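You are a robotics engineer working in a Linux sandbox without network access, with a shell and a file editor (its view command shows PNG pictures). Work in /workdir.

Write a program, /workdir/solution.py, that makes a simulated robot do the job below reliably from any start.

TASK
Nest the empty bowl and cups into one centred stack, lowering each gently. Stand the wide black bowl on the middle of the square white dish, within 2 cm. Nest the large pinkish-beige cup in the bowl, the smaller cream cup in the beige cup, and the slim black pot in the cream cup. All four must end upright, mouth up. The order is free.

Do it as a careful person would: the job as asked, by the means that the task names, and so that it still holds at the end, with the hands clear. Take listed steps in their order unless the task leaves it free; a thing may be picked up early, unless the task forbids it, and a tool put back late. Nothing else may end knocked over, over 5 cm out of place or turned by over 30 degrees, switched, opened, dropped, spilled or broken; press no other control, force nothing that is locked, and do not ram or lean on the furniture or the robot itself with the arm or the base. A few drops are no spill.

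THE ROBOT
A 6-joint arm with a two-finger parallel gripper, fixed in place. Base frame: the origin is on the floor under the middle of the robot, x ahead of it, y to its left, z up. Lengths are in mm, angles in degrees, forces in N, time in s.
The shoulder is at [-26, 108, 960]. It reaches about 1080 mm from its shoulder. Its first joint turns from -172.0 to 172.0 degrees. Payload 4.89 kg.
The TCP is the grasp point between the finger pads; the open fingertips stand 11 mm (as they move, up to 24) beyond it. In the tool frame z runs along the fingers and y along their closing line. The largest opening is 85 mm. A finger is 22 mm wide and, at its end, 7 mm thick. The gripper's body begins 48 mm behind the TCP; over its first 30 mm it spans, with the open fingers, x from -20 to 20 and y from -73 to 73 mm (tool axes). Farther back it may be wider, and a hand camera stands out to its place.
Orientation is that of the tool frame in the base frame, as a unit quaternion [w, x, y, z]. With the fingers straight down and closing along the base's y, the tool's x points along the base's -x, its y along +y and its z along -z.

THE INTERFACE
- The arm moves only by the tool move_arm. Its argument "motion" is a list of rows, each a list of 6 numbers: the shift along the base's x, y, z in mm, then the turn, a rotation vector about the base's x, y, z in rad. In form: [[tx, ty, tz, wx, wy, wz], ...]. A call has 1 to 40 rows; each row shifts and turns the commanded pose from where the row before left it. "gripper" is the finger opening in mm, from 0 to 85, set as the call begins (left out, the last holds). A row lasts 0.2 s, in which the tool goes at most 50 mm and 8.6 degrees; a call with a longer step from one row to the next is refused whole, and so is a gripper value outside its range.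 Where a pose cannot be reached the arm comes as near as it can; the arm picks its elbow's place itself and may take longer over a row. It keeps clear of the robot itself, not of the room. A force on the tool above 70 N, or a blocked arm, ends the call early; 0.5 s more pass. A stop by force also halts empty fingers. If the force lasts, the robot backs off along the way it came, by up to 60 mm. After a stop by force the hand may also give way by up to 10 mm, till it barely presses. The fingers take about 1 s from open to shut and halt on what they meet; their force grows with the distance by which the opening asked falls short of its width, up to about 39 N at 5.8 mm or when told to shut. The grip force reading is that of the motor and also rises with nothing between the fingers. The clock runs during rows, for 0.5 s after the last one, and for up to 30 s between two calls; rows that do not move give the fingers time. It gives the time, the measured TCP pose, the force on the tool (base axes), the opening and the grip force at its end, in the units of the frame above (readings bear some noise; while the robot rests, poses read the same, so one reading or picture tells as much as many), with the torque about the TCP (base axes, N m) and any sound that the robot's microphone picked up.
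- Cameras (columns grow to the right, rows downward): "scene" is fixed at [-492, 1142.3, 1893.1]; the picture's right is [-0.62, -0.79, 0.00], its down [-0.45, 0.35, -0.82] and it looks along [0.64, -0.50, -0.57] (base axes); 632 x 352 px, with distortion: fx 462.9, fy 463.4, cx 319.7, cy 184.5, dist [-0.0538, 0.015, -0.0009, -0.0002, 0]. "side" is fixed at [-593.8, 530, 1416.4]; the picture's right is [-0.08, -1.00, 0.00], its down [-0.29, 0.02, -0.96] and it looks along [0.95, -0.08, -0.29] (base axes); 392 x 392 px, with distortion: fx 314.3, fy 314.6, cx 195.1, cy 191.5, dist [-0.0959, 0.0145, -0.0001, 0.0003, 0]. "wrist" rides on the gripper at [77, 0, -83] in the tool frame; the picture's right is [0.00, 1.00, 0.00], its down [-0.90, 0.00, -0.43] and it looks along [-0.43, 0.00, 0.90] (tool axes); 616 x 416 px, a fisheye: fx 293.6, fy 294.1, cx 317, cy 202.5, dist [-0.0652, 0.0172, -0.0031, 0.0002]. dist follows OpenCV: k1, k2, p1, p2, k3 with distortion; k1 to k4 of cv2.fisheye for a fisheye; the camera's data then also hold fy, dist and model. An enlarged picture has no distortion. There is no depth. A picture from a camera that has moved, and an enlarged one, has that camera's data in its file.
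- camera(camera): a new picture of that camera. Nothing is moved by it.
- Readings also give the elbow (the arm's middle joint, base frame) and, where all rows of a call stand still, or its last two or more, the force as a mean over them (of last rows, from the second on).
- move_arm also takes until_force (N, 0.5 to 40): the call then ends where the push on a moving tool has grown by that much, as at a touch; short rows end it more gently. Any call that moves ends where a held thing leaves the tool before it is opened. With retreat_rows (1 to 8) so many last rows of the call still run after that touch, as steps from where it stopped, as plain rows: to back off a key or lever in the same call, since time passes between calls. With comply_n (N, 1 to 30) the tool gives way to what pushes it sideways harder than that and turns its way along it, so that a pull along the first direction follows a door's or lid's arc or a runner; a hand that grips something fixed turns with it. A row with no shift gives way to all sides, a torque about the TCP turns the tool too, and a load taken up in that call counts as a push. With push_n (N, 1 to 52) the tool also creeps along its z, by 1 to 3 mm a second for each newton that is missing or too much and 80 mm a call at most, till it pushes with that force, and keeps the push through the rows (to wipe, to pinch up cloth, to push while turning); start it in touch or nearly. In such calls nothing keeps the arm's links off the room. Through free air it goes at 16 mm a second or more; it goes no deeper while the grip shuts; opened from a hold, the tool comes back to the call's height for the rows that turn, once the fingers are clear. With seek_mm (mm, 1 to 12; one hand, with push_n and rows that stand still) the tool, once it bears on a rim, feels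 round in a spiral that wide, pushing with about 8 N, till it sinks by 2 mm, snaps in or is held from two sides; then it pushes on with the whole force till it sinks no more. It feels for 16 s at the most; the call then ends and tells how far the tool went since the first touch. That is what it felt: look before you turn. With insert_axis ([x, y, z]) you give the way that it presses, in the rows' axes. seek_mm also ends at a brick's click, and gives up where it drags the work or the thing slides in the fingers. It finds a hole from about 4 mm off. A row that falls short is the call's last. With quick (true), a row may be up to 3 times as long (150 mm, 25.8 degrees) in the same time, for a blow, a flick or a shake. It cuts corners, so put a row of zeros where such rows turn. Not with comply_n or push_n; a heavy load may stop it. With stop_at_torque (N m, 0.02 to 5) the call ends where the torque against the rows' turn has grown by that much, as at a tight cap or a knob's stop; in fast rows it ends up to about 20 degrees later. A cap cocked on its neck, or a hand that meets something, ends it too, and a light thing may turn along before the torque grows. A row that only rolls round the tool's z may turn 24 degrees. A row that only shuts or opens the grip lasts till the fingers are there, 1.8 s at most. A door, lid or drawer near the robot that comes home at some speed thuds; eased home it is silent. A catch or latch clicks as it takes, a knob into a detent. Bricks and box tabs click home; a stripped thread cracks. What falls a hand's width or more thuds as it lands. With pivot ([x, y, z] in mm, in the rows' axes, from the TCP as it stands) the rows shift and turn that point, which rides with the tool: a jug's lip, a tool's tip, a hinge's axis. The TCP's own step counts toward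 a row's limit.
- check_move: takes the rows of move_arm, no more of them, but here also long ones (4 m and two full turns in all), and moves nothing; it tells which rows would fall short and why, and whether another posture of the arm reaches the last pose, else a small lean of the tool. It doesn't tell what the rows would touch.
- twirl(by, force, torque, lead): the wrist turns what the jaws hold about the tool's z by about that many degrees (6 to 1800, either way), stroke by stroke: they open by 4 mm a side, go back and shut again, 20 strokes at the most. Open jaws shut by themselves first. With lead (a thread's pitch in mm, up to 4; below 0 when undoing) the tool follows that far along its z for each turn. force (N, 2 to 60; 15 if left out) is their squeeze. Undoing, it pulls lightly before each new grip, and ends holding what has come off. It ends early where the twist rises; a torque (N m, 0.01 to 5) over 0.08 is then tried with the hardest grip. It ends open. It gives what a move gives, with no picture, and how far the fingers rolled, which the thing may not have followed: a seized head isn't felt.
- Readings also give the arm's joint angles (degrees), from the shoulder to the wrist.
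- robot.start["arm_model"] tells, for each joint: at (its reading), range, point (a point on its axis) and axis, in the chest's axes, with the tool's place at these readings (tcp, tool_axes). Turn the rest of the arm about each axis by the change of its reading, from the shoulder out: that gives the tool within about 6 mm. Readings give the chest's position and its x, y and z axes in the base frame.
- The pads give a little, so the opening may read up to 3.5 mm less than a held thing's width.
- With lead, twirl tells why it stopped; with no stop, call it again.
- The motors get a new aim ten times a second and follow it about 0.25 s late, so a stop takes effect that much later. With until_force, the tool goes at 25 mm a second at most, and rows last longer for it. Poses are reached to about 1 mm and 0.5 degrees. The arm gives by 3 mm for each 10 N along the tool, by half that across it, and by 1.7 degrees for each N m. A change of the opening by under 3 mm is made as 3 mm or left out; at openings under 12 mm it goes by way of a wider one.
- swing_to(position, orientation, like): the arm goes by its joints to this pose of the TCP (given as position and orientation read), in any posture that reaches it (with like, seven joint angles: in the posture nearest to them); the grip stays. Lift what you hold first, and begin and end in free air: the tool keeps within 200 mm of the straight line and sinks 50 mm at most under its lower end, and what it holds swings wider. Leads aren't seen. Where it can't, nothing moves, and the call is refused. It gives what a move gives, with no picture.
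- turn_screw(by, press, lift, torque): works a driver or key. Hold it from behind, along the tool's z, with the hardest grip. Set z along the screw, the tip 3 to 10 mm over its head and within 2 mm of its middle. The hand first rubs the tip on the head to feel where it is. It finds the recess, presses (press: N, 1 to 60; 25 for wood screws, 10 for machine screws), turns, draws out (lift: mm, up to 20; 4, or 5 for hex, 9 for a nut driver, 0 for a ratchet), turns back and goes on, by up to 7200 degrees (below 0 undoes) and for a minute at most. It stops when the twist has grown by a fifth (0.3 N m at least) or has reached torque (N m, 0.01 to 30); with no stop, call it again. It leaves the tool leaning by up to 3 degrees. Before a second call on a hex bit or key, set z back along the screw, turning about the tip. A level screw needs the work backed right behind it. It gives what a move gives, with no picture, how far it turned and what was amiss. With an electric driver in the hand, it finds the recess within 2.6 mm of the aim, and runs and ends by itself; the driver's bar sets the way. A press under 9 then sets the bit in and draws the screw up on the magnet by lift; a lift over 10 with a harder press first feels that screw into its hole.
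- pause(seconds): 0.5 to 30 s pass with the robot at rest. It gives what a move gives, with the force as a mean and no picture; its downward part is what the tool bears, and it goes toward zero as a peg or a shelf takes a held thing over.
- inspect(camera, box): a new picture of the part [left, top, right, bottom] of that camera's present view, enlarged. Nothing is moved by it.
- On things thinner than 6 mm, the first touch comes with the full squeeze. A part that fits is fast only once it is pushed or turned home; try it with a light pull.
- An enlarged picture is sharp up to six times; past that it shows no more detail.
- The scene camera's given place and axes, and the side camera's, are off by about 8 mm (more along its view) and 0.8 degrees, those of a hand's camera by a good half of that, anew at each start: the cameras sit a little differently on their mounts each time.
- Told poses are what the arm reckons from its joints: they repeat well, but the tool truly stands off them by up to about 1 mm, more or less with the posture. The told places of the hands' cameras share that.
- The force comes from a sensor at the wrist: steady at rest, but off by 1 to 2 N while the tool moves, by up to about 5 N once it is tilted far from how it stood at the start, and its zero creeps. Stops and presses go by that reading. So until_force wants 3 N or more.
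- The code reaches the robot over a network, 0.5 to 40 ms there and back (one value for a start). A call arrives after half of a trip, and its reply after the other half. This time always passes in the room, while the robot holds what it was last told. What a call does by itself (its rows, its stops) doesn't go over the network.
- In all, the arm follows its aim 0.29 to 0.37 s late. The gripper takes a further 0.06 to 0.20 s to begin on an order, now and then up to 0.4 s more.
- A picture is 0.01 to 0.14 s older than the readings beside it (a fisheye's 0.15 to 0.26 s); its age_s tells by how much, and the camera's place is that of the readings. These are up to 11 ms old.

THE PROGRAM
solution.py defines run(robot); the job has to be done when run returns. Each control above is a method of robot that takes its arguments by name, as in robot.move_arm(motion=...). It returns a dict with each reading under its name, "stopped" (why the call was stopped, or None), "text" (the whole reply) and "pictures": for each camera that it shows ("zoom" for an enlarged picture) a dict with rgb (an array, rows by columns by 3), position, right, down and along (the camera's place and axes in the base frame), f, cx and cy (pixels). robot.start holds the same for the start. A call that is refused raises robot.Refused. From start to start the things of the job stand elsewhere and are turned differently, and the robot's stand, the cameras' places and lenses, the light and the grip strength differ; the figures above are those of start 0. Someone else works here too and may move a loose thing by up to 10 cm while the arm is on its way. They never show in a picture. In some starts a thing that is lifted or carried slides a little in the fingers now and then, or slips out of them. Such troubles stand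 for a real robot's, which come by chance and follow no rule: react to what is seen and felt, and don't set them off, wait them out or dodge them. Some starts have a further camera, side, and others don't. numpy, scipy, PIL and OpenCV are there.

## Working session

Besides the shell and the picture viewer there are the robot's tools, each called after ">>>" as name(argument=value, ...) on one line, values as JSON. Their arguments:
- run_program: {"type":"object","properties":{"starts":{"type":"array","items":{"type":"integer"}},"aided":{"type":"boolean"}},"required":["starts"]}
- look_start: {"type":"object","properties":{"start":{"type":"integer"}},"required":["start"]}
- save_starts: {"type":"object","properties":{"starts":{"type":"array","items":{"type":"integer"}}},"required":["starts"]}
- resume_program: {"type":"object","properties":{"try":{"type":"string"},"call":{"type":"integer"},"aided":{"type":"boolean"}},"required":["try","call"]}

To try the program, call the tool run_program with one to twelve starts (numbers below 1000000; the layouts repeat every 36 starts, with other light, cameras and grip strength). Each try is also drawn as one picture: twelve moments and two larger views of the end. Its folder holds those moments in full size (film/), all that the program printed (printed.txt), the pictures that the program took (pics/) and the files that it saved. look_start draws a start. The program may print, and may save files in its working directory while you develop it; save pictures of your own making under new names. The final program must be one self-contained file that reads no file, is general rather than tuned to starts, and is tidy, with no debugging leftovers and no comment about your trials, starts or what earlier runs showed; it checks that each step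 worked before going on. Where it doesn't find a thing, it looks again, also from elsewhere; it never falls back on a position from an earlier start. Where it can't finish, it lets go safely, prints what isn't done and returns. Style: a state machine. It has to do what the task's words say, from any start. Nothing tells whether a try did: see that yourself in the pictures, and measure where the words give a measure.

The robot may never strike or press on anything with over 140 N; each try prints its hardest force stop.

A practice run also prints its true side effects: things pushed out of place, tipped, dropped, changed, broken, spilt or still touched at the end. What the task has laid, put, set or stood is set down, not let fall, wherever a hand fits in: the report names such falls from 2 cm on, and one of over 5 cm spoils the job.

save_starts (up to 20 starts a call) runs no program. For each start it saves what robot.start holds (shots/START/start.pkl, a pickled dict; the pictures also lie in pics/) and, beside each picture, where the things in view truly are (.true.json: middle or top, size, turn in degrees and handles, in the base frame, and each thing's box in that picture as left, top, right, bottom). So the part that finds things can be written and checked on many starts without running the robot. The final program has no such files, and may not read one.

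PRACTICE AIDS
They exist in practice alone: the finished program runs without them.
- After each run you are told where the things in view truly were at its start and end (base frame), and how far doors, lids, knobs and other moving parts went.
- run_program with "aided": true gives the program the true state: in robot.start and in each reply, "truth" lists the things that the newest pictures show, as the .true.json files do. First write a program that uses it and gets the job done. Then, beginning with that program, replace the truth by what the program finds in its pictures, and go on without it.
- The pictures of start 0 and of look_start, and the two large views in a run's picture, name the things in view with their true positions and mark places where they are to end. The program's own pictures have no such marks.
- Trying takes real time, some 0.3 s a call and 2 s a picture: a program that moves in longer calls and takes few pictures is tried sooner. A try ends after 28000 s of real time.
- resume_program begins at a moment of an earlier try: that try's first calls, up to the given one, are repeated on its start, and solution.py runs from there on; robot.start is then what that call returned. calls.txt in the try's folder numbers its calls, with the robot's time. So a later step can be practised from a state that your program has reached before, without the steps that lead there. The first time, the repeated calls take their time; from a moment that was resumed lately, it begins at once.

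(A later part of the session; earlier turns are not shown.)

>>> run_program(starts=[110,114,116,118,119,123,124,125,128,129,131,133])

```text
start 110: the program ran to its end; ended at 275 s after 117 calls; force stops 0; side effects: none; picture: runs/016_start110/film.png
truly, at the start (base frame, mm): tint bowl middle [553.0, 567.0, 910.0], turned 40.0 degrees; pill dish middle [503.0, 346.0, 887.0], turned 172.0 degrees; brush cup middle [506.0, 5.0, 928.0], turned 145.0 degrees; tint bowl top [553.0, 567.0, 885.0], turned 40.0 degrees; dosing cup middle [466.0, 177.0, 918.0], turned 86.0 degrees; brush cup top [506.0, 5.0, 885.0], turned 145.0 degrees; brush pot middle [563.0, 780.0, 930.0], turned 130.0 degrees; dosing cup top [466.0, 177.0, 885.0], turned 86.0 degrees; nail buffer switch middle [748.0, 194.0, 911.0], slid to 0.0 (shut 0.0, open 13.0); felt bit middle [748.0, 312.0, 893.0], turned to -0.0 degrees (shut 0.0, open 360.0); nail buffer middle [748.0, 223.0, 893.0], turned -90.0 degrees; press-on nail holder middle [728.0, 430.0, 894.0], turned -90.0 degrees; nail lamp start button middle [743.0, 565.0, 968.0], slid to -0.0 (shut 0.0, open 3.0)
truly, at the end (base frame, mm): tint bowl middle [503.0, 347.0, 914.0], turned 45.0 degrees; pill dish middle [503.0, 346.0, 887.0], turned 172.0 degrees; brush cup middle [504.0, 346.0, 937.0], turned 138.0 degrees; tint bowl top [503.0, 347.0, 889.0], turned 45.0 degrees; dosing cup middle [505.0, 346.0, 932.0], turned 87.0 degrees; brush cup top [504.0, 346.0, 894.0], turned 138.0 degrees; brush pot middle [506.0, 345.0, 949.0], turned 95.0 degrees; dosing cup top [505.0, 346.0, 899.0], turned 87.0 degrees; nail lamp start button middle [743.0, 565.0, 968.0], slid to -0.0 (shut 0.0, open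 3.0); press-on nail holder middle [728.0, 430.0, 894.0], turned -90.0 degrees; felt bit middle [748.0, 312.0, 893.0], turned to -0.0 degrees (shut 0.0, open 360.0); press-on nail holder middle [783.0, 430.0, 894.0], turned -90.0 degrees; nail lamp middle [773.0, 610.0, 922.0], turned -90.0 degrees; nail buffer middle [748.0, 223.0, 893.0], turned -90.0 degrees; nail buffer switch middle [748.0, 194.0, 911.0], slid to 0.0 (shut 0.0, open 13.0); make-up mirror head middle [978.0, 330.0, 1090.0], turned to 0.0 degrees (shut 0.0, open 30.0)
truly, parts that move: nail buffer switch slides from 0 (shut) to 13 (open) mm: 0 at the start, 0 to 0 on the way, 0 at the end; felt bit turns from 0 (shut) to 360 (open) degrees: -0 at the start, -0 to -0 on the way, -0 at the end; nail lamp start button slides from 0 (shut) to 3 (open) mm: -0 at the start, -0 to -0 on the way, -0 at the end; powder compact lid turns from 0 (shut) to 125 (open) degrees: -0 at the start, -0 to -0 on the way, -0 at the end; brush washer start button slides from 0 (shut) to 3 (open) mm: -0 at the start, -0 to -0 on the way, -0 at the end; heated hair brush switch slides from 0 (shut) to 13 (open) mm: -0 at the start, -0 to -0 on the way, -0 at the end; safety outlet test button slides from 0 (shut) to 3 (open) mm: -0 at the start, -0 to -0 on the way, -0 at the end; safety outlet reset button slides from 0 (shut) to 3 (open) mm: -0 at the start, -0 to -0 on the way, -0 at the end
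The black bowl stands 0.7 mm from the middle of the white dish
The beige cup stands 1.0 mm from the middle of the black bowl
The cream cup stands 0.4 mm from the middle of the beige cup
The black pot stands 1.0 mm from the middle of the cream cup
Done: the bowl, both cups and the pot are nested on the dish

start 114: the program ran to its end; ended at 232 s after 105 calls; force stops 0; side effects: none; picture: runs/016_start114/film.png
truly, at the start (base frame, mm): tint bowl middle [522.0, 541.0, 910.0], turned 113.0 degrees; pill dish middle [462.0, 392.0, 887.0], turned -12.0 degrees; brush cup middle [608.0, 234.0, 928.0], turned -162.0 degrees; dosing cup middle [427.0, 90.0, 918.0], turned -135.0 degrees; brush cup top [608.0, 234.0, 885.0], turned -162.0 degrees; brush pot middle [495.0, 709.0, 930.0], turned 45.0 degrees; dosing cup top [427.0, 90.0, 885.0], turned -135.0 degrees
truly, at the end (base frame, mm): tint bowl middle [462.0, 392.0, 914.0], turned 105.0 degrees; pill dish middle [463.0, 392.0, 887.0], turned -12.0 degrees; brush cup middle [464.0, 391.0, 937.0], turned -150.0 degrees; tint bowl top [462.0, 392.0, 889.0], turned 105.0 degrees; dosing cup middle [464.0, 391.0, 932.0], turned -140.0 degrees; brush cup top [464.0, 391.0, 894.0], turned -150.0 degrees; brush pot middle [466.0, 391.0, 949.0], turned 42.0 degrees; dosing cup top [464.0, 391.0, 899.0], turned -140.0 degrees; nail lamp start button middle [693.0, 615.0, 968.0], slid to -0.0 (shut 0.0, open 3.0); press-on nail holder middle [678.0, 480.0, 894.0], turned -90.0 degrees; felt bit middle [698.0, 362.0, 893.0], turned to -0.0 degrees (shut 0.0, open 360.0); press-on nail holder middle [733.0, 480.0, 894.0], turned -90.0 degrees; nail lamp middle [723.0, 660.0, 922.0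], turned -90.0 degrees; nail buffer middle [698.0, 273.0, 893.0], turned -90.0 degrees; nail buffer switch middle [698.0, 244.0, 911.0], slid to 0.0 (shut 0.0, open 13.0); make-up mirror head middle [928.0, 380.0, 1090.0], turned to 0.0 degrees (shut 0.0, open 30.0)
truly, parts that move: nail lamp start button slides from 0 (shut) to 3 (open) mm: -0 at the start, -0 to -0 on the way, -0 at the end; felt bit turns from 0 (shut) to 360 (open) degrees: -0 at the start, -0 to -0 on the way, -0 at the end; nail buffer switch slides from 0 (shut) to 13 (open) mm: 0 at the start, 0 to 0 on the way, 0 at the end; powder compact lid turns from 0 (shut) to 125 (open) degrees: -0 at the start, -0 to -0 on the way, -0 at the end; brush washer start button slides from 0 (shut) to 3 (open) mm: -0 at the start, -0 to -0 on the way, -0 at the end; heated hair brush switch slides from 0 (shut) to 13 (open) mm: -0 at the start, -0 to -0 on the way, -0 at the end; hair dryer switch slides from 0 (shut) to 13 (open) mm: 0 at the start, 0 to 0 on the way, 0 at the end; safety outlet reset button slides from 0 (shut) to 3 (open) mm: -0 at the start, -0 to -0 on the way, -0 at the end
The black bowl stands 0.7 mm from the middle of the white dish
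The beige cup stands 1.9 mm from the middle of the black bowl
The cream cup is not as it was last seen; coming in anew
The cream cup stands 0.4 mm from the middle of the beige cup
The black pot stands 2.0 mm from the middle of the cream cup
Done: the bowl, both cups and the pot are nested on the dish

start 116: the program ran to its end; ended at 291 s after 128 calls; force stops 0; side effects: none; picture: runs/016_start116/film.png
truly, at the start (base frame, mm): tint bowl middle [541.0, 527.0, 910.0], turned 92.0 degrees; pill dish middle [491.0, 327.0, 887.0], turned -43.0 degrees; brush cup middle [372.0, 187.0, 928.0], turned 166.0 degrees; tint bowl top [541.0, 527.0, 885.0], turned 92.0 degrees; dosing cup middle [431.0, 42.0, 918.0], turned -153.0 degrees; brush cup top [372.0, 187.0, 885.0], turned 166.0 degrees; brush pot middle [429.0, 847.0, 930.0], turned 152.0 degrees; dosing cup top [431.0, 42.0, 885.0], turned -153.0 degrees
truly, at the end (base frame, mm): tint bowl middle [491.0, 327.0, 914.0], turned 88.0 degrees; pill dish middle [491.0, 327.0, 887.0], turned -43.0 degrees; brush cup middle [492.0, 326.0, 937.0], turned 161.0 degrees; tint bowl top [491.0, 327.0, 889.0], turned 88.0 degrees; dosing cup middle [493.0, 326.0, 932.0], turned -151.0 degrees; brush cup top [492.0, 326.0, 894.0], turned 161.0 degrees; brush pot middle [494.0, 324.0, 949.0], turned 103.0 degrees; dosing cup top [493.0, 326.0, 899.0], turned -151.0 degrees; felt bit middle [648.0, 362.0, 893.0], turned to -0.0 degrees (shut 0.0, open 360.0); press-on nail holder middle [628.0, 480.0, 894.0], turned -90.0 degrees; nail lamp start button middle [643.0, 615.0, 968.0], slid to -0.0 (shut 0.0, open 3.0); nail buffer switch middle [648.0, 244.0, 911.0], slid to 0.0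 (shut 0.0, open 13.0); nail buffer middle [648.0, 273.0, 893.0], turned -90.0 degrees; press-on nail holder middle [683.0, 480.0, 894.0], turned -90.0 degrees; make-up mirror head middle [878.0, 380.0, 1090.0], turned to 0.0 degrees (shut 0.0, open 30.0); nail lamp middle [673.0, 660.0, 922.0], turned -90.0 degrees
truly, parts that move: nail lamp start button slides from 0 (shut) to 3 (open) mm: -0 at the start, -0 to -0 on the way, -0 at the end; felt bit turns from 0 (shut) to 360 (open) degrees: -0 at the start, -0 to -0 on the way, -0 at the end; nail buffer switch slides from 0 (shut) to 13 (open) mm: 0 at the start, 0 to 0 on the way, 0 at the end; make-up mirror head turns from 0 (shut) to 30 (open) degrees: 0 at the start, 0 to 0 on the way, 0 at the end; powder compact lid turns from 0 (shut) to 125 (open) degrees: -0 at the start, -0 to -0 on the way, -0 at the end; brush washer start button slides from 0 (shut) to 3 (open) mm: -0 at the start, -0 to -0 on the way, -0 at the end; heated hair brush switch slides from 0 (shut) to 13 (open) mm: -0 at the start, -0 to -0 on the way, -0 at the end; hair dryer switch slides from 0 (shut) to 13 (open) mm: 0 at the start, 0 to 0 on the way, 0 at the end
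The black bowl is not as it was last seen; coming in anew
The black bowl did not come to rest on its seat
The black bowl stands 0.6 mm from the middle of the white dish
The beige cup stands 0.4 mm from the middle of the black bowl
The cream cup stands 0.0 mm from the middle of the beige cup
The black pot stands 1.7 mm from the middle of the cream cup
Done: the bowl, both cups and the pot are nested on the dish

start 118: the program ran to its end; ended at 271 s after 115 calls; force stops 0; side effects: none; picture: runs/016_start118/film.png
truly, at the start (base frame, mm): tint bowl middle [496.0, 512.0, 910.0], turned 72.0 degrees; pill dish middle [409.0, 270.0, 887.0], turned -64.0 degrees; brush cup middle [428.0, 94.0, 928.0], turned 162.0 degrees; tint bowl top [496.0, 512.0, 885.0], turned 72.0 degrees; dosing cup middle [390.0, -216.0, 918.0], turned -72.0 degrees; brush cup top [428.0, 94.0, 885.0], turned 162.0 degrees; brush pot middle [466.0, 799.0, 930.0], turned 20.0 degrees; dosing cup top [390.0, -216.0, 885.0], turned -72.0 degrees
truly, at the end (base frame, mm): tint bowl middle [409.0, 270.0, 914.0], turned 58.0 degrees; pill dish middle [409.0, 270.0, 887.0], turned -64.0 degrees; brush cup middle [410.0, 270.0, 937.0], turned 156.0 degrees; tint bowl top [409.0, 270.0, 889.0], turned 58.0 degrees; dosing cup middle [411.0, 271.0, 932.0], turned -46.0 degrees; brush cup top [410.0, 270.0, 894.0], turned 156.0 degrees; brush pot middle [412.0, 270.0, 949.0], turned -13.0 degrees; dosing cup top [411.0, 271.0, 899.0], turned -46.0 degrees; press-on nail holder middle [628.0, 430.0, 894.0], turned -90.0 degrees; felt bit middle [648.0, 312.0, 893.0], turned to -0.0 degrees (shut 0.0, open 360.0); nail lamp start button middle [643.0, 565.0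, 968.0], slid to -0.0 (shut 0.0, open 3.0); nail buffer switch middle [648.0, 194.0, 911.0], slid to 0.0 (shut 0.0, open 13.0); nail buffer middle [648.0, 223.0, 893.0], turned -90.0 degrees; press-on nail holder middle [683.0, 430.0, 894.0], turned -90.0 degrees; nail lamp middle [673.0, 610.0, 922.0], turned -90.0 degrees; make-up mirror head middle [878.0, 330.0, 1090.0], turned to 0.0 degrees (shut 0.0, open 30.0)
truly, parts that move: nail lamp start button slides from 0 (shut) to 3 (open) mm: -0 at the start, -0 to -0 on the way, -0 at the end; felt bit turns from 0 (shut) to 360 (open) degrees: -0 at the start, -0 to -0 on the way, -0 at the end; nail buffer switch slides from 0 (shut) to 13 (open) mm: 0 at the start, 0 to 0 on the way, 0 at the end; powder compact lid turns from 0 (shut) to 125 (open) degrees: -0 at the start, -0 to -0 on the way, -0 at the end; make-up mirror head turns from 0 (shut) to 30 (open) degrees: 0 at the start, 0 to 0 on the way, 0 at the end; brush washer start button slides from 0 (shut) to 3 (open) mm: -0 at the start, -0 to -0 on the way, -0 at the end; heated hair brush switch slides from 0 (shut) to 13 (open) mm: -0 at the start, -0 to -0 on the way, -0 at the end; scrub disc turns from 0 (shut) to 360 (open) degrees: -0 at the start, -0 to -0 on the way, -0 at the end
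The black bowl stands 1.1 mm from the middle of the white dish
The beige cup stands 0.6 mm from the middle of the black bowl
The cream cup stands 0.9 mm from the middle of the beige cup
The black pot stands 0.8 mm from the middle of the cream cup
Done: the bowl, both cups and the pot are nested on the dish

start 119: the program ran to its end; ended at 278 s after 122 calls; force stops 0; side effects: none; picture: runs/016_start119/film.png
truly, at the start (base frame, mm): tint bowl middle [447.0, 422.0, 910.0], turned -134.0 degrees; pill dish middle [595.0, 248.0, 887.0], turned 88.0 degrees; brush cup middle [449.0, 163.0, 928.0], turned 72.0 degrees; tint bowl top [447.0, 422.0, 885.0], turned -134.0 degrees; dosing cup middle [423.0, -79.0, 918.0], turned 82.0 degrees; brush cup top [449.0, 163.0, 885.0], turned 72.0 degrees; brush pot middle [612.0, 666.0, 930.0], turned -151.0 degrees; dosing cup top [423.0, -79.0, 885.0], turned 82.0 degrees
truly, at the end (base frame, mm): tint bowl middle [595.0, 249.0, 914.0], turned -152.0 degrees; pill dish middle [596.0, 248.0, 887.0], turned 88.0 degrees; brush cup middle [596.0, 249.0, 937.0], turned 83.0 degrees; tint bowl top [595.0, 249.0, 889.0], turned -152.0 degrees; dosing cup middle [596.0, 249.0, 932.0], turned 90.0 degrees; brush cup top [596.0, 249.0, 894.0], turned 83.0 degrees; brush pot middle [596.0, 248.0, 949.0], turned 179.0 degrees; dosing cup top [596.0, 249.0, 899.0], turned 90.0 degrees; nail buffer switch middle [698.0, 244.0, 911.0], slid to 0.0 (shut 0.0, open 13.0); nail buffer middle [698.0, 273.0, 893.0], turned -90.0 degrees; felt bit middle [698.0, 362.0, 893.0], turned to -0.0 degrees (shut 0.0, open 360.0); make-up mirror head middle [928.0, 380.0, 1090.0], turned to 0.0 degrees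 (shut 0.0, open 30.0); powder compact lid middle [803.0, 230.0, 895.0], turned to -0.0 degrees (shut 0.0, open 125.0); press-on nail holder middle [678.0, 480.0, 894.0], turned -90.0 degrees; powder compact middle [803.0, 230.0, 885.0], turned -82.0 degrees; press-on nail holder middle [733.0, 480.0, 894.0], turned -90.0 degrees
truly, parts that move: safety outlet reset button slides from 0 (shut) to 3 (open) mm: -0 at the start, -0 to -0 on the way, -0 at the end; safety outlet test button slides from 0 (shut) to 3 (open) mm: -0 at the start, -0 to -0 on the way, -0 at the end; hair dryer switch slides from 0 (shut) to 13 (open) mm: 0 at the start, 0 to 0 on the way, 0 at the end; heated hair brush switch slides from 0 (shut) to 13 (open) mm: -0 at the start, -0 to -0 on the way, -0 at the end; nail buffer switch slides from 0 (shut) to 13 (open) mm: 0 at the start, 0 to 0 on the way, 0 at the end; brush washer start button slides from 0 (shut) to 3 (open) mm: -0 at the start, -0 to -0 on the way, -0 at the end; felt bit turns from 0 (shut) to 360 (open) degrees: -0 at the start, -0 to -0 on the way, -0 at the end; powder compact lid turns from 0 (shut) to 125 (open) degrees: -0 at the start, -0 to -0 on the way, -0 at the end
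The black bowl stands 0.6 mm from the middle of the white dish
The beige cup is not as it was last seen; coming in anew
The beige cup stands 0.7 mm from the middle of the black bowl
The cream cup stands 1.1 mm from the middle of the beige cup
The black pot stands 1.2 mm from the middle of the cream cup
Done: the bowl, both cups and the pot are nested on the dish

start 123: the program ran to its end; ended at 278 s after 116 calls; force stops 0; side effects: none; picture: runs/016_start123/film.png
truly, at the start (base frame, mm): tint bowl middle [565.0, 678.0, 910.0], turned 105.0 degrees; pill dish middle [598.0, 319.0, 887.0], turned 35.0 degrees; brush cup middle [590.0, 180.0, 928.0], turned -87.0 degrees; tint bowl top [565.0, 678.0, 885.0], turned 105.0 degrees; dosing cup middle [558.0, -108.0, 918.0], turned 139.0 degrees; brush cup top [590.0, 180.0, 885.0], turned -87.0 degrees; brush pot middle [595.0, 805.0, 930.0], turned -177.0 degrees; dosing cup top [558.0, -108.0, 885.0], turned 139.0 degrees; nail buffer switch middle [748.0, 194.0, 911.0], slid to 0.0 (shut 0.0, open 13.0); heated hair brush middle [748.0, -30.0, 901.0], turned -90.0 degrees; nail buffer middle [748.0, 223.0, 893.0], turned -90.0 degrees; heat mat middle [748.0, -30.0, 881.0], turned -90.0 degrees; heated hair brush switch middle [748.0, -121.0, 916.0], slid to -0.0 (shut 0.0, open 13.0); felt bit middle [748.0, 312.0, 893.0], turned to -0.0 degrees (shut 0.0, open 360.0); powder compact lid middle [853.0, 180.0, 895.0], turned to -0.0 degrees (shut 0.0, open 125.0); powder compact middle [853.0, 180.0, 885.0], turned -82.0 degrees
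truly, at the end (base frame, mm): tint bowl middle [598.0, 319.0, 914.0], turned 97.0 degrees; pill dish middle [598.0, 319.0, 887.0], turned 35.0 degrees; brush cup middle [599.0, 318.0, 937.0], turned -90.0 degrees; tint bowl top [598.0, 319.0, 889.0], turned 97.0 degrees; dosing cup middle [599.0, 318.0, 932.0], turned 152.0 degrees; brush cup top [599.0, 318.0, 894.0], turned -90.0 degrees; brush pot middle [600.0, 318.0, 949.0], turned 144.0 degrees; dosing cup top [599.0, 318.0, 899.0], turned 152.0 degrees; nail lamp start button middle [743.0, 565.0, 968.0], slid to -0.0 (shut 0.0, open 3.0); press-on nail holder middle [728.0, 430.0, 894.0], turned -90.0 degrees; felt bit middle [748.0, 312.0, 893.0], turned to -0.0 degrees (shut 0.0, open 360.0); press-on nail holder middle [783.0, 430.0, 894.0], turned -90.0 degrees; nail buffer switch middle [748.0, 194.0, 911.0], slid to 0.0 (shut 0.0, open 13.0); nail buffer middle [748.0, 223.0, 893.0], turned -90.0 degrees; make-up mirror head middle [978.0, 330.0, 1090.0], turned to 0.0 degrees (shut 0.0, open 30.0); nail lamp middle [773.0, 610.0, 922.0], turned -90.0 degrees
truly, parts that move: nail buffer switch slides from 0 (shut) to 13 (open) mm: 0 at the start, 0 to 0 on the way, 0 at the end; heated hair brush switch slides from 0 (shut) to 13 (open) mm: -0 at the start, -0 to -0 on the way, -0 at the end; felt bit turns from 0 (shut) to 360 (open) degrees: -0 at the start, -0 to -0 on the way, -0 at the end; powder compact lid turns from 0 (shut) to 125 (open) degrees: -0 at the start, -0 to -0 on the way, -0 at the end; nail lamp start button slides from 0 (shut) to 3 (open) mm: -0 at the start, -0 to -0 on the way, -0 at the end; brush washer start button slides from 0 (shut) to 3 (open) mm: -0 at the start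, -0 to -0 on the way, -0 at the end; safety outlet reset button slides from 0 (shut) to 3 (open) mm: -0 at the start, -0 to -0 on the way, -0 at the end; safety outlet test button slides from 0 (shut) to 3 (open) mm: -0 at the start, -0 to -0 on the way, -0 at the end
The black bowl stands 1.6 mm from the middle of the white dish
The beige cup stands 0.4 mm from the middle of the black bowl
The cream cup stands 0.5 mm from the middle of the beige cup
The black pot stands 1.0 mm from the middle of the cream cup
Done: the bowl, both cups and the pot are nested on the dish

start 124: the program ran to its end; ended at 264 s after 122 calls; force stops 0; side effects: none; picture: runs/016_start124/film.png
truly, at the start (base frame, mm): tint bowl middle [551.0, 466.0, 910.0], turned 152.0 degrees; pill dish middle [476.0, 281.0, 887.0], turned 178.0 degrees; brush cup middle [539.0, 103.0, 928.0], turned -136.0 degrees; dosing cup middle [582.0, 228.0, 918.0], turned 112.0 degrees; brush cup top [539.0, 103.0, 885.0], turned -136.0 degrees; brush pot middle [571.0, 751.0, 930.0], turned -63.0 degrees; dosing cup top [582.0, 228.0, 885.0], turned 112.0 degrees
truly, at the end (base frame, mm): tint bowl middle [477.0, 281.0, 914.0], turned 143.0 degrees; pill dish middle [476.0, 281.0, 887.0], turned 178.0 degrees; brush cup middle [478.0, 281.0, 937.0], turned -139.0 degrees; tint bowl top [477.0, 281.0, 889.0], turned 143.0 degrees; dosing cup middle [478.0, 281.0, 932.0], turned 108.0 degrees; brush cup top [478.0, 281.0, 894.0], turned -139.0 degrees; brush pot middle [478.0, 280.0, 949.0], turned -104.0 degrees; dosing cup top [478.0, 281.0, 899.0], turned 108.0 degrees; press-on nail holder middle [678.0, 430.0, 894.0], turned -90.0 degrees; felt bit middle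 [698.0, 312.0, 893.0], turned to -0.0 degrees (shut 0.0, open 360.0); nail lamp start button middle [693.0, 565.0, 968.0], slid to -0.0 (shut 0.0, open 3.0); nail buffer switch middle [698.0, 194.0, 911.0], slid to 0.0 (shut 0.0, open 13.0); nail buffer middle [698.0, 223.0, 893.0], turned -90.0 degrees; press-on nail holder middle [733.0, 430.0, 894.0], turned -90.0 degrees; make-up mirror head middle [928.0, 330.0, 1090.0], turned to 0.0 degrees (shut 0.0, open 30.0); nail lamp middle [723.0, 610.0, 922.0], turned -90.0 degrees
truly, parts that move: nail lamp start button slides from 0 (shut) to 3 (open) mm: -0 at the start, -0 to -0 on the way, -0 at the end; felt bit turns from 0 (shut) to 360 (open) degrees: -0 at the start, -0 to -0 on the way, -0 at the end; nail buffer switch slides from 0 (shut) to 13 (open) mm: 0 at the start, 0 to 0 on the way, 0 at the end; powder compact lid turns from 0 (shut) to 125 (open) degrees: -0 at the start, -0 to -0 on the way, -0 at the end; make-up mirror head turns from 0 (shut) to 30 (open) degrees: 0 at the start, 0 to 0 on the way, 0 at the end; brush washer start button slides from 0 (shut) to 3 (open) mm: -0 at the start, -0 to -0 on the way, -0 at the end; heated hair brush switch slides from 0 (shut) to 13 (open) mm: -0 at the start, -0 to -0 on the way, -0 at the end; scrub disc turns from 0 (shut) to 360 (open) degrees: -0 at the start, -0 to -0 on the way, -0 at the end
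The black bowl stands 1.6 mm from the middle of the white dish
The beige cup is not as it was last seen; coming in anew
The beige cup stands 0.9 mm from the middle of the black bowl
The cream cup stands 0.8 mm from the middle of the beige cup
The black pot stands 1.0 mm from the middle of the cream cup
Done: the bowl, both cups and the pot are nested on the dish

start 125: the program ran to its end; ended at 357 s after 166 calls; force stops 0; side effects: none; picture: runs/016_start125/film.png
truly, at the start (base frame, mm): tint bowl middle [491.0, 646.0, 910.0], turned -59.0 degrees; pill dish middle [447.0, 283.0, 887.0], turned 163.0 degrees; brush cup middle [535.0, 41.0, 928.0], turned 58.0 degrees; tint bowl top [491.0, 646.0, 885.0], turned -59.0 degrees; dosing cup middle [519.0, -152.0, 918.0], turned -63.0 degrees; brush cup top [535.0, 41.0, 885.0], turned 58.0 degrees; brush pot middle [471.0, 765.0, 930.0], turned 131.0 degrees; dosing cup top [519.0, -152.0, 885.0], turned -63.0 degrees
truly, at the end (base frame, mm): tint bowl middle [446.0, 282.0, 914.0], turned -58.0 degrees; pill dish middle [447.0, 283.0, 887.0], turned 163.0 degrees; brush cup middle [447.0, 282.0, 937.0], turned 56.0 degrees; tint bowl top [446.0, 282.0, 889.0], turned -58.0 degrees; dosing cup middle [448.0, 282.0, 932.0], turned -54.0 degrees; brush cup top [447.0, 282.0, 894.0], turned 56.0 degrees; brush pot middle [447.0, 282.0, 949.0], turned 106.0 degrees; dosing cup top [448.0, 282.0, 899.0], turned -54.0 degrees; felt bit middle [698.0, 362.0, 893.0], turned to -0.0 degrees (shut 0.0, open 360.0); nail buffer switch middle [698.0, 244.0, 911.0], slid to 0.0 (shut 0.0, open 13.0); nail buffer middle [698.0, 273.0, 893.0], turned -90.0 degrees; press-on nail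 holder middle [678.0, 480.0, 894.0], turned -90.0 degrees; nail lamp start button middle [693.0, 615.0, 968.0], slid to -0.0 (shut 0.0, open 3.0); press-on nail holder middle [733.0, 480.0, 894.0], turned -90.0 degrees; powder compact lid middle [803.0, 230.0, 895.0], turned to -0.0 degrees (shut 0.0, open 125.0); powder compact middle [803.0, 230.0, 885.0], turned -82.0 degrees
truly, parts that move: nail lamp start button slides from 0 (shut) to 3 (open) mm: -0 at the start, -0 to -0 on the way, -0 at the end; felt bit turns from 0 (shut) to 360 (open) degrees: -0 at the start, -0 to -0 on the way, -0 at the end; nail buffer switch slides from 0 (shut) to 13 (open) mm: 0 at the start, 0 to 0 on the way, 0 at the end; powder compact lid turns from 0 (shut) to 125 (open) degrees: -0 at the start, -0 to -0 on the way, -0 at the end; brush washer start button slides from 0 (shut) to 3 (open) mm: -0 at the start, -0 to -0 on the way, -0 at the end; heated hair brush switch slides from 0 (shut) to 13 (open) mm: -0 at the start, -0 to -0 on the way, -0 at the end; hair dryer switch slides from 0 (shut) to 13 (open) mm: 0 at the start, 0 to 0 on the way, 0 at the end; safety outlet test button slides from 0 (shut) to 3 (open) mm: -0 at the start, -0 to -0 on the way, -0 at the end
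The black bowl has slipped
The black bowl has slipped
The black bowl has slipped
The black bowl stands 1.2 mm from the middle of the white dish
The beige cup stands 0.7 mm from the middle of the black bowl
The cream cup stands 0.8 mm from the middle of the beige cup
The black pot stands 1.6 mm from the middle of the cream cup
Done: the bowl, both cups and the pot are nested on the dish

start 128: the program ran to its end; ended at 284 s after 115 calls; force stops 0; side effects: none; picture: runs/016_start128/film.png
truly, at the start (base frame, mm): tint bowl middle [380.0, 470.0, 910.0], turned -79.0 degrees; pill dish middle [460.0, 312.0, 887.0], turned -82.0 degrees; brush cup middle [531.0, 163.0, 928.0], turned -179.0 degrees; tint bowl top [380.0, 470.0, 885.0], turned -79.0 degrees; dosing cup middle [406.0, -212.0, 918.0], turned 11.0 degrees; brush cup top [531.0, 163.0, 885.0], turned -179.0 degrees; brush pot middle [518.0, 757.0, 930.0], turned 6.0 degrees; dosing cup top [406.0, -212.0, 885.0], turned 11.0 degrees; nail buffer middle [648.0, 223.0, 893.0], turned -90.0 degrees
truly, at the end (base frame, mm): tint bowl middle [460.0, 313.0, 914.0], turned -92.0 degrees; pill dish middle [460.0, 312.0, 887.0], turned -82.0 degrees; brush cup middle [461.0, 312.0, 937.0], turned 170.0 degrees; tint bowl top [460.0, 313.0, 889.0], turned -92.0 degrees; dosing cup middle [461.0, 311.0, 932.0], turned 35.0 degrees; brush cup top [461.0, 312.0, 894.0], turned 170.0 degrees; brush pot middle [461.0, 311.0, 949.0], turned -29.0 degrees; dosing cup top [461.0, 312.0, 899.0], turned 35.0 degrees; nail lamp start button middle [643.0, 565.0, 968.0], slid to -0.0 (shut 0.0, open 3.0); press-on nail holder middle [628.0, 430.0, 894.0], turned -90.0 degrees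; felt bit middle [648.0, 312.0, 893.0], turned to -0.0 degrees (shut 0.0, open 360.0); press-on nail holder middle [683.0, 430.0, 894.0], turned -90.0 degrees; nail buffer switch middle [648.0, 194.0, 911.0], slid to 0.0 (shut 0.0, open 13.0); nail buffer middle [648.0, 223.0, 893.0], turned -90.0 degrees; nail lamp middle [673.0, 610.0, 922.0], turned -90.0 degrees; make-up mirror head middle [878.0, 330.0, 1090.0], turned to 0.0 degrees (shut 0.0, open 30.0)
truly, parts that move: nail lamp start button slides from 0 (shut) to 3 (open) mm: -0 at the start, -0 to -0 on the way, -0 at the end; felt bit turns from 0 (shut) to 360 (open) degrees: -0 at the start, -0 to -0 on the way, -0 at the end; nail buffer switch slides from 0 (shut) to 13 (open) mm: 0 at the start, 0 to 0 on the way, 0 at the end; powder compact lid turns from 0 (shut) to 125 (open) degrees: -0 at the start, -0 to -0 on the way, -0 at the end; make-up mirror head turns from 0 (shut) to 30 (open) degrees: 0 at the start, 0 to 0 on the way, 0 at the end; brush washer start button slides from 0 (shut) to 3 (open) mm: -0 at the start, -0 to -0 on the way, -0 at the end; heated hair brush switch slides from 0 (shut) to 13 (open) mm: -0 at the start, -0 to -0 on the way, -0 at the end; scrub disc turns from 0 (shut) to 360 (open) degrees: -0 at the start, -0 to -0 on the way, -0 at the end
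The black bowl stands 0.6 mm from the middle of the white dish
The beige cup stands 0.5 mm from the middle of the black bowl
The cream cup stands 0.2 mm from the middle of the beige cup
The black pot stands 0.2 mm from the middle of the cream cup
Done: the bowl, both cups and the pot are nested on the dish

start 129: the program ran to its end; ended at 275 s after 123 calls; force stops 0; side effects: none; picture: runs/016_start129/film.png
truly, at the start (base frame, mm): tint bowl middle [591.0, 642.0, 910.0], turned -43.0 degrees; pill dish middle [511.0, 386.0, 887.0], turned 137.0 degrees; brush cup middle [532.0, 202.0, 928.0], turned -115.0 degrees; dosing cup middle [545.0, 80.0, 918.0], turned -18.0 degrees; brush cup top [532.0, 202.0, 885.0], turned -115.0 degrees; brush pot middle [598.0, 774.0, 930.0], turned -35.0 degrees; dosing cup top [545.0, 80.0, 885.0], turned -18.0 degrees
truly, at the end (base frame, mm): tint bowl middle [511.0, 387.0, 914.0], turned -45.0 degrees; pill dish middle [511.0, 386.0, 887.0], turned 137.0 degrees; brush cup middle [511.0, 387.0, 937.0], turned -118.0 degrees; tint bowl top [511.0, 387.0, 889.0], turned -45.0 degrees; dosing cup middle [512.0, 386.0, 932.0], turned -16.0 degrees; brush cup top [511.0, 387.0, 894.0], turned -118.0 degrees; brush pot middle [512.0, 386.0, 949.0], turned -63.0 degrees; dosing cup top [512.0, 386.0, 899.0], turned -16.0 degrees; press-on nail holder middle [728.0, 530.0, 894.0], turned -90.0 degrees; felt bit middle [748.0, 412.0, 893.0], turned to -0.0 degrees (shut 0.0, open 360.0); nail lamp start button middle [743.0, 665.0, 968.0], slid to -0.0 (shut 0.0, open 3.0); nail buffer switch middle [748.0, 294.0, 911.0], slid to 0.0 (shut 0.0, open 13.0); nail buffer middle [748.0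, 323.0, 893.0], turned -90.0 degrees; press-on nail holder middle [783.0, 530.0, 894.0], turned -90.0 degrees; nail lamp middle [773.0, 710.0, 922.0], turned -90.0 degrees; make-up mirror head middle [978.0, 430.0, 1090.0], turned to 0.0 degrees (shut 0.0, open 30.0)
truly, parts that move: felt bit turns from 0 (shut) to 360 (open) degrees: -0 at the start, -0 to -0 on the way, -0 at the end; nail buffer switch slides from 0 (shut) to 13 (open) mm: 0 at the start, 0 to 0 on the way, 0 at the end; powder compact lid turns from 0 (shut) to 125 (open) degrees: -0 at the start, -0 to -0 on the way, -0 at the end; heated hair brush switch slides from 0 (shut) to 13 (open) mm: -0 at the start, -0 to -0 on the way, -0 at the end; brush washer start button slides from 0 (shut) to 3 (open) mm: -0 at the start, -0 to -0 on the way, -0 at the end; safety outlet test button slides from 0 (shut) to 3 (open) mm: -0 at the start, -0 to -0 on the way, -0 at the end; safety outlet reset button slides from 0 (shut) to 3 (open) mm: -0 at the start, -0 to -0 on the way, -0 at the end; nail lamp start button slides from 0 (shut) to 3 (open) mm: -0 at the start, -0 to -0 on the way, -0 at the end
The black bowl stands 0.8 mm from the middle of the white dish
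The beige cup is not as it was last seen; coming in anew
The beige cup stands 0.4 mm from the middle of the black bowl
The cream cup stands 0.0 mm from the middle of the beige cup
The black pot stands 0.8 mm from the middle of the cream cup
Done: the bowl, both cups and the pot are nested on the dish

start 131: the program ran to its end; ended at 269 s after 115 calls; force stops 0; side effects: none; picture: runs/016_start131/film.png
truly, at the start (base frame, mm): tint bowl middle [571.0, 424.0, 910.0], turned -175.0 degrees; pill dish middle [588.0, 258.0, 887.0], turned 132.0 degrees; brush cup middle [448.0, 170.0, 928.0], turned -8.0 degrees; tint bowl top [571.0, 424.0, 885.0], turned -175.0 degrees; dosing cup middle [491.0, 30.0, 918.0], turned -45.0 degrees; brush cup top [448.0, 170.0, 885.0], turned -8.0 degrees; brush pot middle [512.0, 853.0, 930.0], turned 159.0 degrees; dosing cup top [491.0, 30.0, 885.0], turned -45.0 degrees; nail buffer switch middle [698.0, 194.0, 911.0], slid to 0.0 (shut 0.0, open 13.0)
truly, at the end (base frame, mm): tint bowl middle [588.0, 259.0, 914.0], turned 171.0 degrees; pill dish middle [589.0, 258.0, 887.0], turned 132.0 degrees; brush cup middle [588.0, 257.0, 937.0], turned -5.0 degrees; tint bowl top [588.0, 259.0, 889.0], turned 171.0 degrees; dosing cup middle [589.0, 257.0, 932.0], turned -53.0 degrees; brush cup top [588.0, 257.0, 894.0], turned -5.0 degrees; brush pot middle [588.0, 257.0, 949.0], turned 123.0 degrees; dosing cup top [589.0, 257.0, 899.0], turned -53.0 degrees; felt bit middle [698.0, 312.0, 893.0], turned to -0.0 degrees (shut 0.0, open 360.0); make-up mirror head middle [928.0, 330.0, 1090.0], turned to 0.0 degrees (shut 0.0, open 30.0); nail buffer switch middle [698.0, 194.0, 911.0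], slid to 0.0 (shut 0.0, open 13.0); nail buffer middle [698.0, 223.0, 893.0], turned -90.0 degrees; press-on nail holder middle [678.0, 430.0, 894.0], turned -90.0 degrees; press-on nail holder middle [733.0, 430.0, 894.0], turned -90.0 degrees; nail lamp start button middle [693.0, 565.0, 968.0], slid to -0.0 (shut 0.0, open 3.0); powder compact lid middle [803.0, 180.0, 895.0], turned to -0.0 degrees (shut 0.0, open 125.0)
truly, parts that move: nail buffer switch slides from 0 (shut) to 13 (open) mm: 0 at the start, 0 to 0 on the way, 0 at the end; nail lamp start button slides from 0 (shut) to 3 (open) mm: -0 at the start, -0 to -0 on the way, -0 at the end; felt bit turns from 0 (shut) to 360 (open) degrees: -0 at the start, -0 to -0 on the way, -0 at the end; powder compact lid turns from 0 (shut) to 125 (open) degrees: -0 at the start, -0 to -0 on the way, -0 at the end; brush washer start button slides from 0 (shut) to 3 (open) mm: -0 at the start, -0 to -0 on the way, -0 at the end; heated hair brush switch slides from 0 (shut) to 13 (open) mm: -0 at the start, -0 to -0 on the way, -0 at the end; scrub disc turns from 0 (shut) to 360 (open) degrees: -0 at the start, -0 to -0 on the way, -0 at the end; safety outlet test button slides from 0 (shut) to 3 (open) mm: -0 at the start, -0 to -0 on the way, -0 at the end
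The black bowl stands 0.2 mm from the middle of the white dish
The beige cup stands 0.6 mm from the middle of the black bowl
The cream cup stands 0.2 mm from the middle of the beige cup
The black pot stands 0.8 mm from the middle of the cream cup
Done: the bowl, both cups and the pot are nested on the dish

start 133: the program ran to its end; ended at 275 s after 117 calls; force stops 0; side effects: none; picture: runs/016_start133/film.png
truly, at the start (base frame, mm): tint bowl middle [434.0, 647.0, 910.0], turned -169.0 degrees; pill dish middle [500.0, 320.0, 887.0], turned 29.0 degrees; brush cup middle [494.0, -36.0, 928.0], turned -70.0 degrees; tint bowl top [434.0, 647.0, 885.0], turned -169.0 degrees; dosing cup middle [586.0, 8.0, 918.0], turned -76.0 degrees; brush cup top [494.0, -36.0, 885.0], turned -70.0 degrees; brush pot middle [551.0, 778.0, 930.0], turned 24.0 degrees; dosing cup top [586.0, 8.0, 885.0], turned -76.0 degrees
truly, at the end (base frame, mm): tint bowl middle [500.0, 320.0, 914.0], turned -177.0 degrees; pill dish middle [501.0, 320.0, 887.0], turned 29.0 degrees; brush cup middle [500.0, 321.0, 937.0], turned -60.0 degrees; tint bowl top [500.0, 320.0, 889.0], turned -177.0 degrees; dosing cup middle [500.0, 320.0, 932.0], turned -71.0 degrees; brush cup top [500.0, 321.0, 894.0], turned -60.0 degrees; brush pot middle [501.0, 320.0, 949.0], turned 3.0 degrees; dosing cup top [500.0, 320.0, 899.0], turned -71.0 degrees; felt bit middle [698.0, 362.0, 893.0], turned to -0.0 degrees (shut 0.0, open 360.0); press-on nail holder middle [678.0, 480.0, 894.0], turned -90.0 degrees; nail buffer switch middle [698.0, 244.0, 911.0], slid to 0.0 (shut 0.0, open 13.0); nail lamp start button middle [693.0, 615.0, 968.0], slid to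 -0.0 (shut 0.0, open 3.0); nail buffer middle [698.0, 273.0, 893.0], turned -90.0 degrees; press-on nail holder middle [733.0, 480.0, 894.0], turned -90.0 degrees; make-up mirror head middle [928.0, 380.0, 1090.0], turned to 0.0 degrees (shut 0.0, open 30.0); nail lamp middle [723.0, 660.0, 922.0], turned -90.0 degrees
truly, parts that move: nail lamp start button slides from 0 (shut) to 3 (open) mm: -0 at the start, -0 to -0 on the way, -0 at the end; felt bit turns from 0 (shut) to 360 (open) degrees: -0 at the start, -0 to -0 on the way, -0 at the end; nail buffer switch slides from 0 (shut) to 13 (open) mm: 0 at the start, 0 to 0 on the way, 0 at the end; powder compact lid turns from 0 (shut) to 125 (open) degrees: -0 at the start, -0 to -0 on the way, -0 at the end; brush washer start button slides from 0 (shut) to 3 (open) mm: -0 at the start, -0 to -0 on the way, -0 at the end; heated hair brush switch slides from 0 (shut) to 13 (open) mm: -0 at the start, -0 to -0 on the way, -0 at the end; hair dryer switch slides from 0 (shut) to 13 (open) mm: 0 at the start, 0 to 0 on the way, 0 at the end; safety outlet test button slides from 0 (shut) to 3 (open) mm: -0 at the start, -0 to -0 on the way, -0 at the end
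The black bowl stands 0.2 mm from the middle of the white dish
The beige cup stands 0.6 mm from the middle of the black bowl
The cream cup stands 0.4 mm from the middle of the beige cup
The black pot stands 0.4 mm from the middle of the cream cup
Done: the bowl, both cups and the pot are nested on the dish
```

View /workdir/runs/016_start125/film.png

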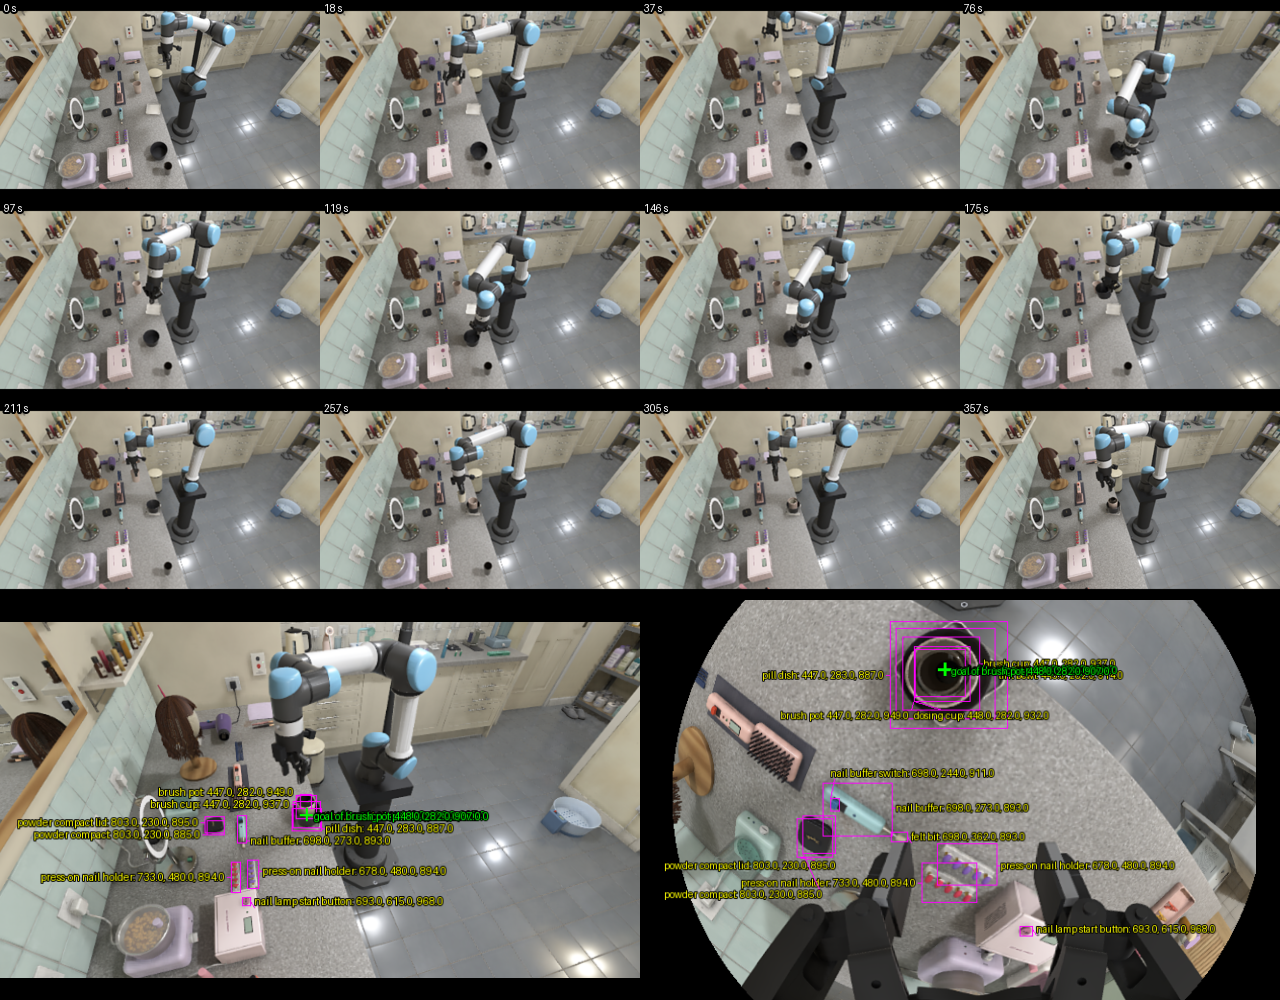

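```bash
cd /workdir && ls runs/016_start125 runs/016_start125/pics | head -70 | tr '\n' ' '; echo; sed -n 14,85p runs/016_start125/calls.txt | tr '\n' ';'; echo; sed -n 14,50p runs/016_start116/calls.txt | tr '\n' ';'; cat dev/mont.py
```

```text
runs/016_start125: calls.txt film film.png pics printed.txt solution.py  runs/016_start125/pics: 000_scene.json 000_scene.png 000_side.json 000_side.png 000_wrist.json 000_wrist.png 003_wrist.json 003_wrist.png 006_wrist.json 006_wrist.png 009_wrist.json 009_wrist.png 012_wrist.json 012_wrist.png 015_wrist.json 015_wrist.png 018_wrist.json 018_wrist.png 021_wrist.json 021_wrist.png 025_wrist.json 025_wrist.png 027_wrist.json 027_wrist.png 032_wrist.json 032_wrist.png 040_wrist.json 040_wrist.png 043_wrist.json 043_wrist.png 045_wrist.json 045_wrist.png 048_wrist.json 048_wrist.png 050_wrist.json 050_wrist.png 055_wrist.json 055_wrist.png 062_wrist.json 062_wrist.png 065_wrist.json 065_wrist.png 067_wrist.json 067_wrist.png 070_wrist.json 070_wrist.png 072_wrist.json 072_wrist.png 077_wrist.json 077_wrist.png 086_wrist.json 086_wrist.png 088_wrist.json 088_wrist.png 093_wrist.json 093_wrist.png 097_wrist.json 097_wrist.png 106_wrist.json 106_wrist.png 108_wrist.json 
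14 42.8 s camera;15 68.7 s move_arm;16 71.0 s move_arm;17 71.0 s camera;18 73.0 s move_arm;19 73.0 s camera;20 76.1 s move_arm;21 78.0 s move_arm;22 80.2 s move_arm;23 80.2 s camera;24 84.2 s move_arm;25 86.3 s move_arm;26 88.4 s pause;27 89.6 s move_arm;28 92.9 s move_arm;29 92.9 s camera;30 96.8 s move_arm;31 96.8 s camera;32 100.7 s move_arm;33 100.7 s camera;34 105.3 s move_arm;35 105.4 s camera;36 107.3 s move_arm;37 107.4 s camera;38 110.5 s move_arm;39 112.5 s move_arm;40 114.8 s move_arm;41 114.8 s camera;42 116.9 s move_arm;43 118.9 s pause;44 120.2 s move_arm;45 121.6 s move_arm;46 124.7 s move_arm;47 124.7 s camera;48 128.6 s move_arm;49 128.6 s camera;50 132.5 s move_arm;51 132.5 s camera;52 137.1 s move_arm;53 137.2 s camera;54 139.1 s move_arm;55 139.2 s camera;56 142.3 s move_arm;57 144.1 s move_arm;58 146.4 s move_arm;59 146.4 s camera;60 148.5 s pause;61 149.8 s move_arm;62 150.8 s move_arm;63 152.4 s move_arm;64 155.1 s move_arm;65 156.6 s move_arm;66 157.8 s move_arm;67 157.9 s camera;68 159.8 s move_arm;69 159.9 s camera;70 163.0 s move_arm;71 164.8 s move_arm;72 167.1 s move_arm;73 167.2 s camera;74 171.1 s move_arm;75 174.8 s move_arm;76 174.8 s camera;77 177.5 s move_arm;78 183.3 s move_arm;79 185.5 s move_arm;80 187.4 s move_arm;81 189.8 s move_arm;82 191.3 s move_arm;83 193.1 s move_arm;84 193.2 s camera;85 194.6 s move_arm;
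14 42.6 s camera;15 70.6 s move_arm;16 70.6 s camera;17 72.6 s move_arm;18 72.6 s camera;19 74.5 s move_arm;20 75.8 s move_arm;21 75.8 s camera;22 77.7 s move_arm;23 77.7 s camera;24 79.6 s move_arm;25 79.7 s camera;26 82.8 s move_arm;27 84.6 s move_arm;28 86.8 s move_arm;29 86.9 s camera;30 90.8 s move_arm;31 94.2 s move_arm;32 94.3 s camera;33 96.6 s move_arm;34 102.4 s move_arm;35 104.3 s move_arm;36 108.4 s move_arm;37 110.4 s move_arm;38 110.4 s camera;39 112.7 s move_arm;40 118.5 s move_arm;41 120.9 s move_arm;42 122.5 s move_arm;43 124.9 s move_arm;44 126.4 s move_arm;45 128.2 s move_arm;46 128.2 s camera;47 129.7 s move_arm;48 129.7 s camera;49 132.6 s move_arm;50 132.6 s camera;import cv2, numpy as np, sys
def mont(files,out,cols=4,h=400):
    ims=[]
    for f in files:
        im=cv2.imread(f) if isinstance(f,str) else f
        im=cv2.resize(im,(int(round(im.shape[1]*h/im.shape[0])),h),interpolation=cv2.INTER_AREA if im.shape[0]>h else cv2.INTER_CUBIC)
        if isinstance(f,str): cv2.putText(im,f.split('/')[-1][:-4],(4,16),0,0.55,(0,255,255),1,cv2.LINE_AA)
        ims.append(im)
    rows=[np.hstack(ims[i:i+cols]) for i in range(0,len(ims),cols)]
    W=max(r.shape[1] for r in rows)
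    cv2.imwrite(out,np.vstack([np.pad(r,((0,0),(0,W-r.shape[1]),(0,0))) for r in rows]))
if __name__=='__main__':
    mont(sys.argv[3:],'/workdir/m.png',int(sys.argv[1]),int(sys.argv[2]))
```

```bash
cd /workdir && cp solution.py dev/final_v1.py && cat dev/main.py dev/tail.py > solution.py && python3 dev/mont.py 3 300 runs/016_start125/pics/0{32,55,77,93}_wrist.png runs/016_start125/pics/0{50,72}_wrist.png
```

```text
(no output)
```

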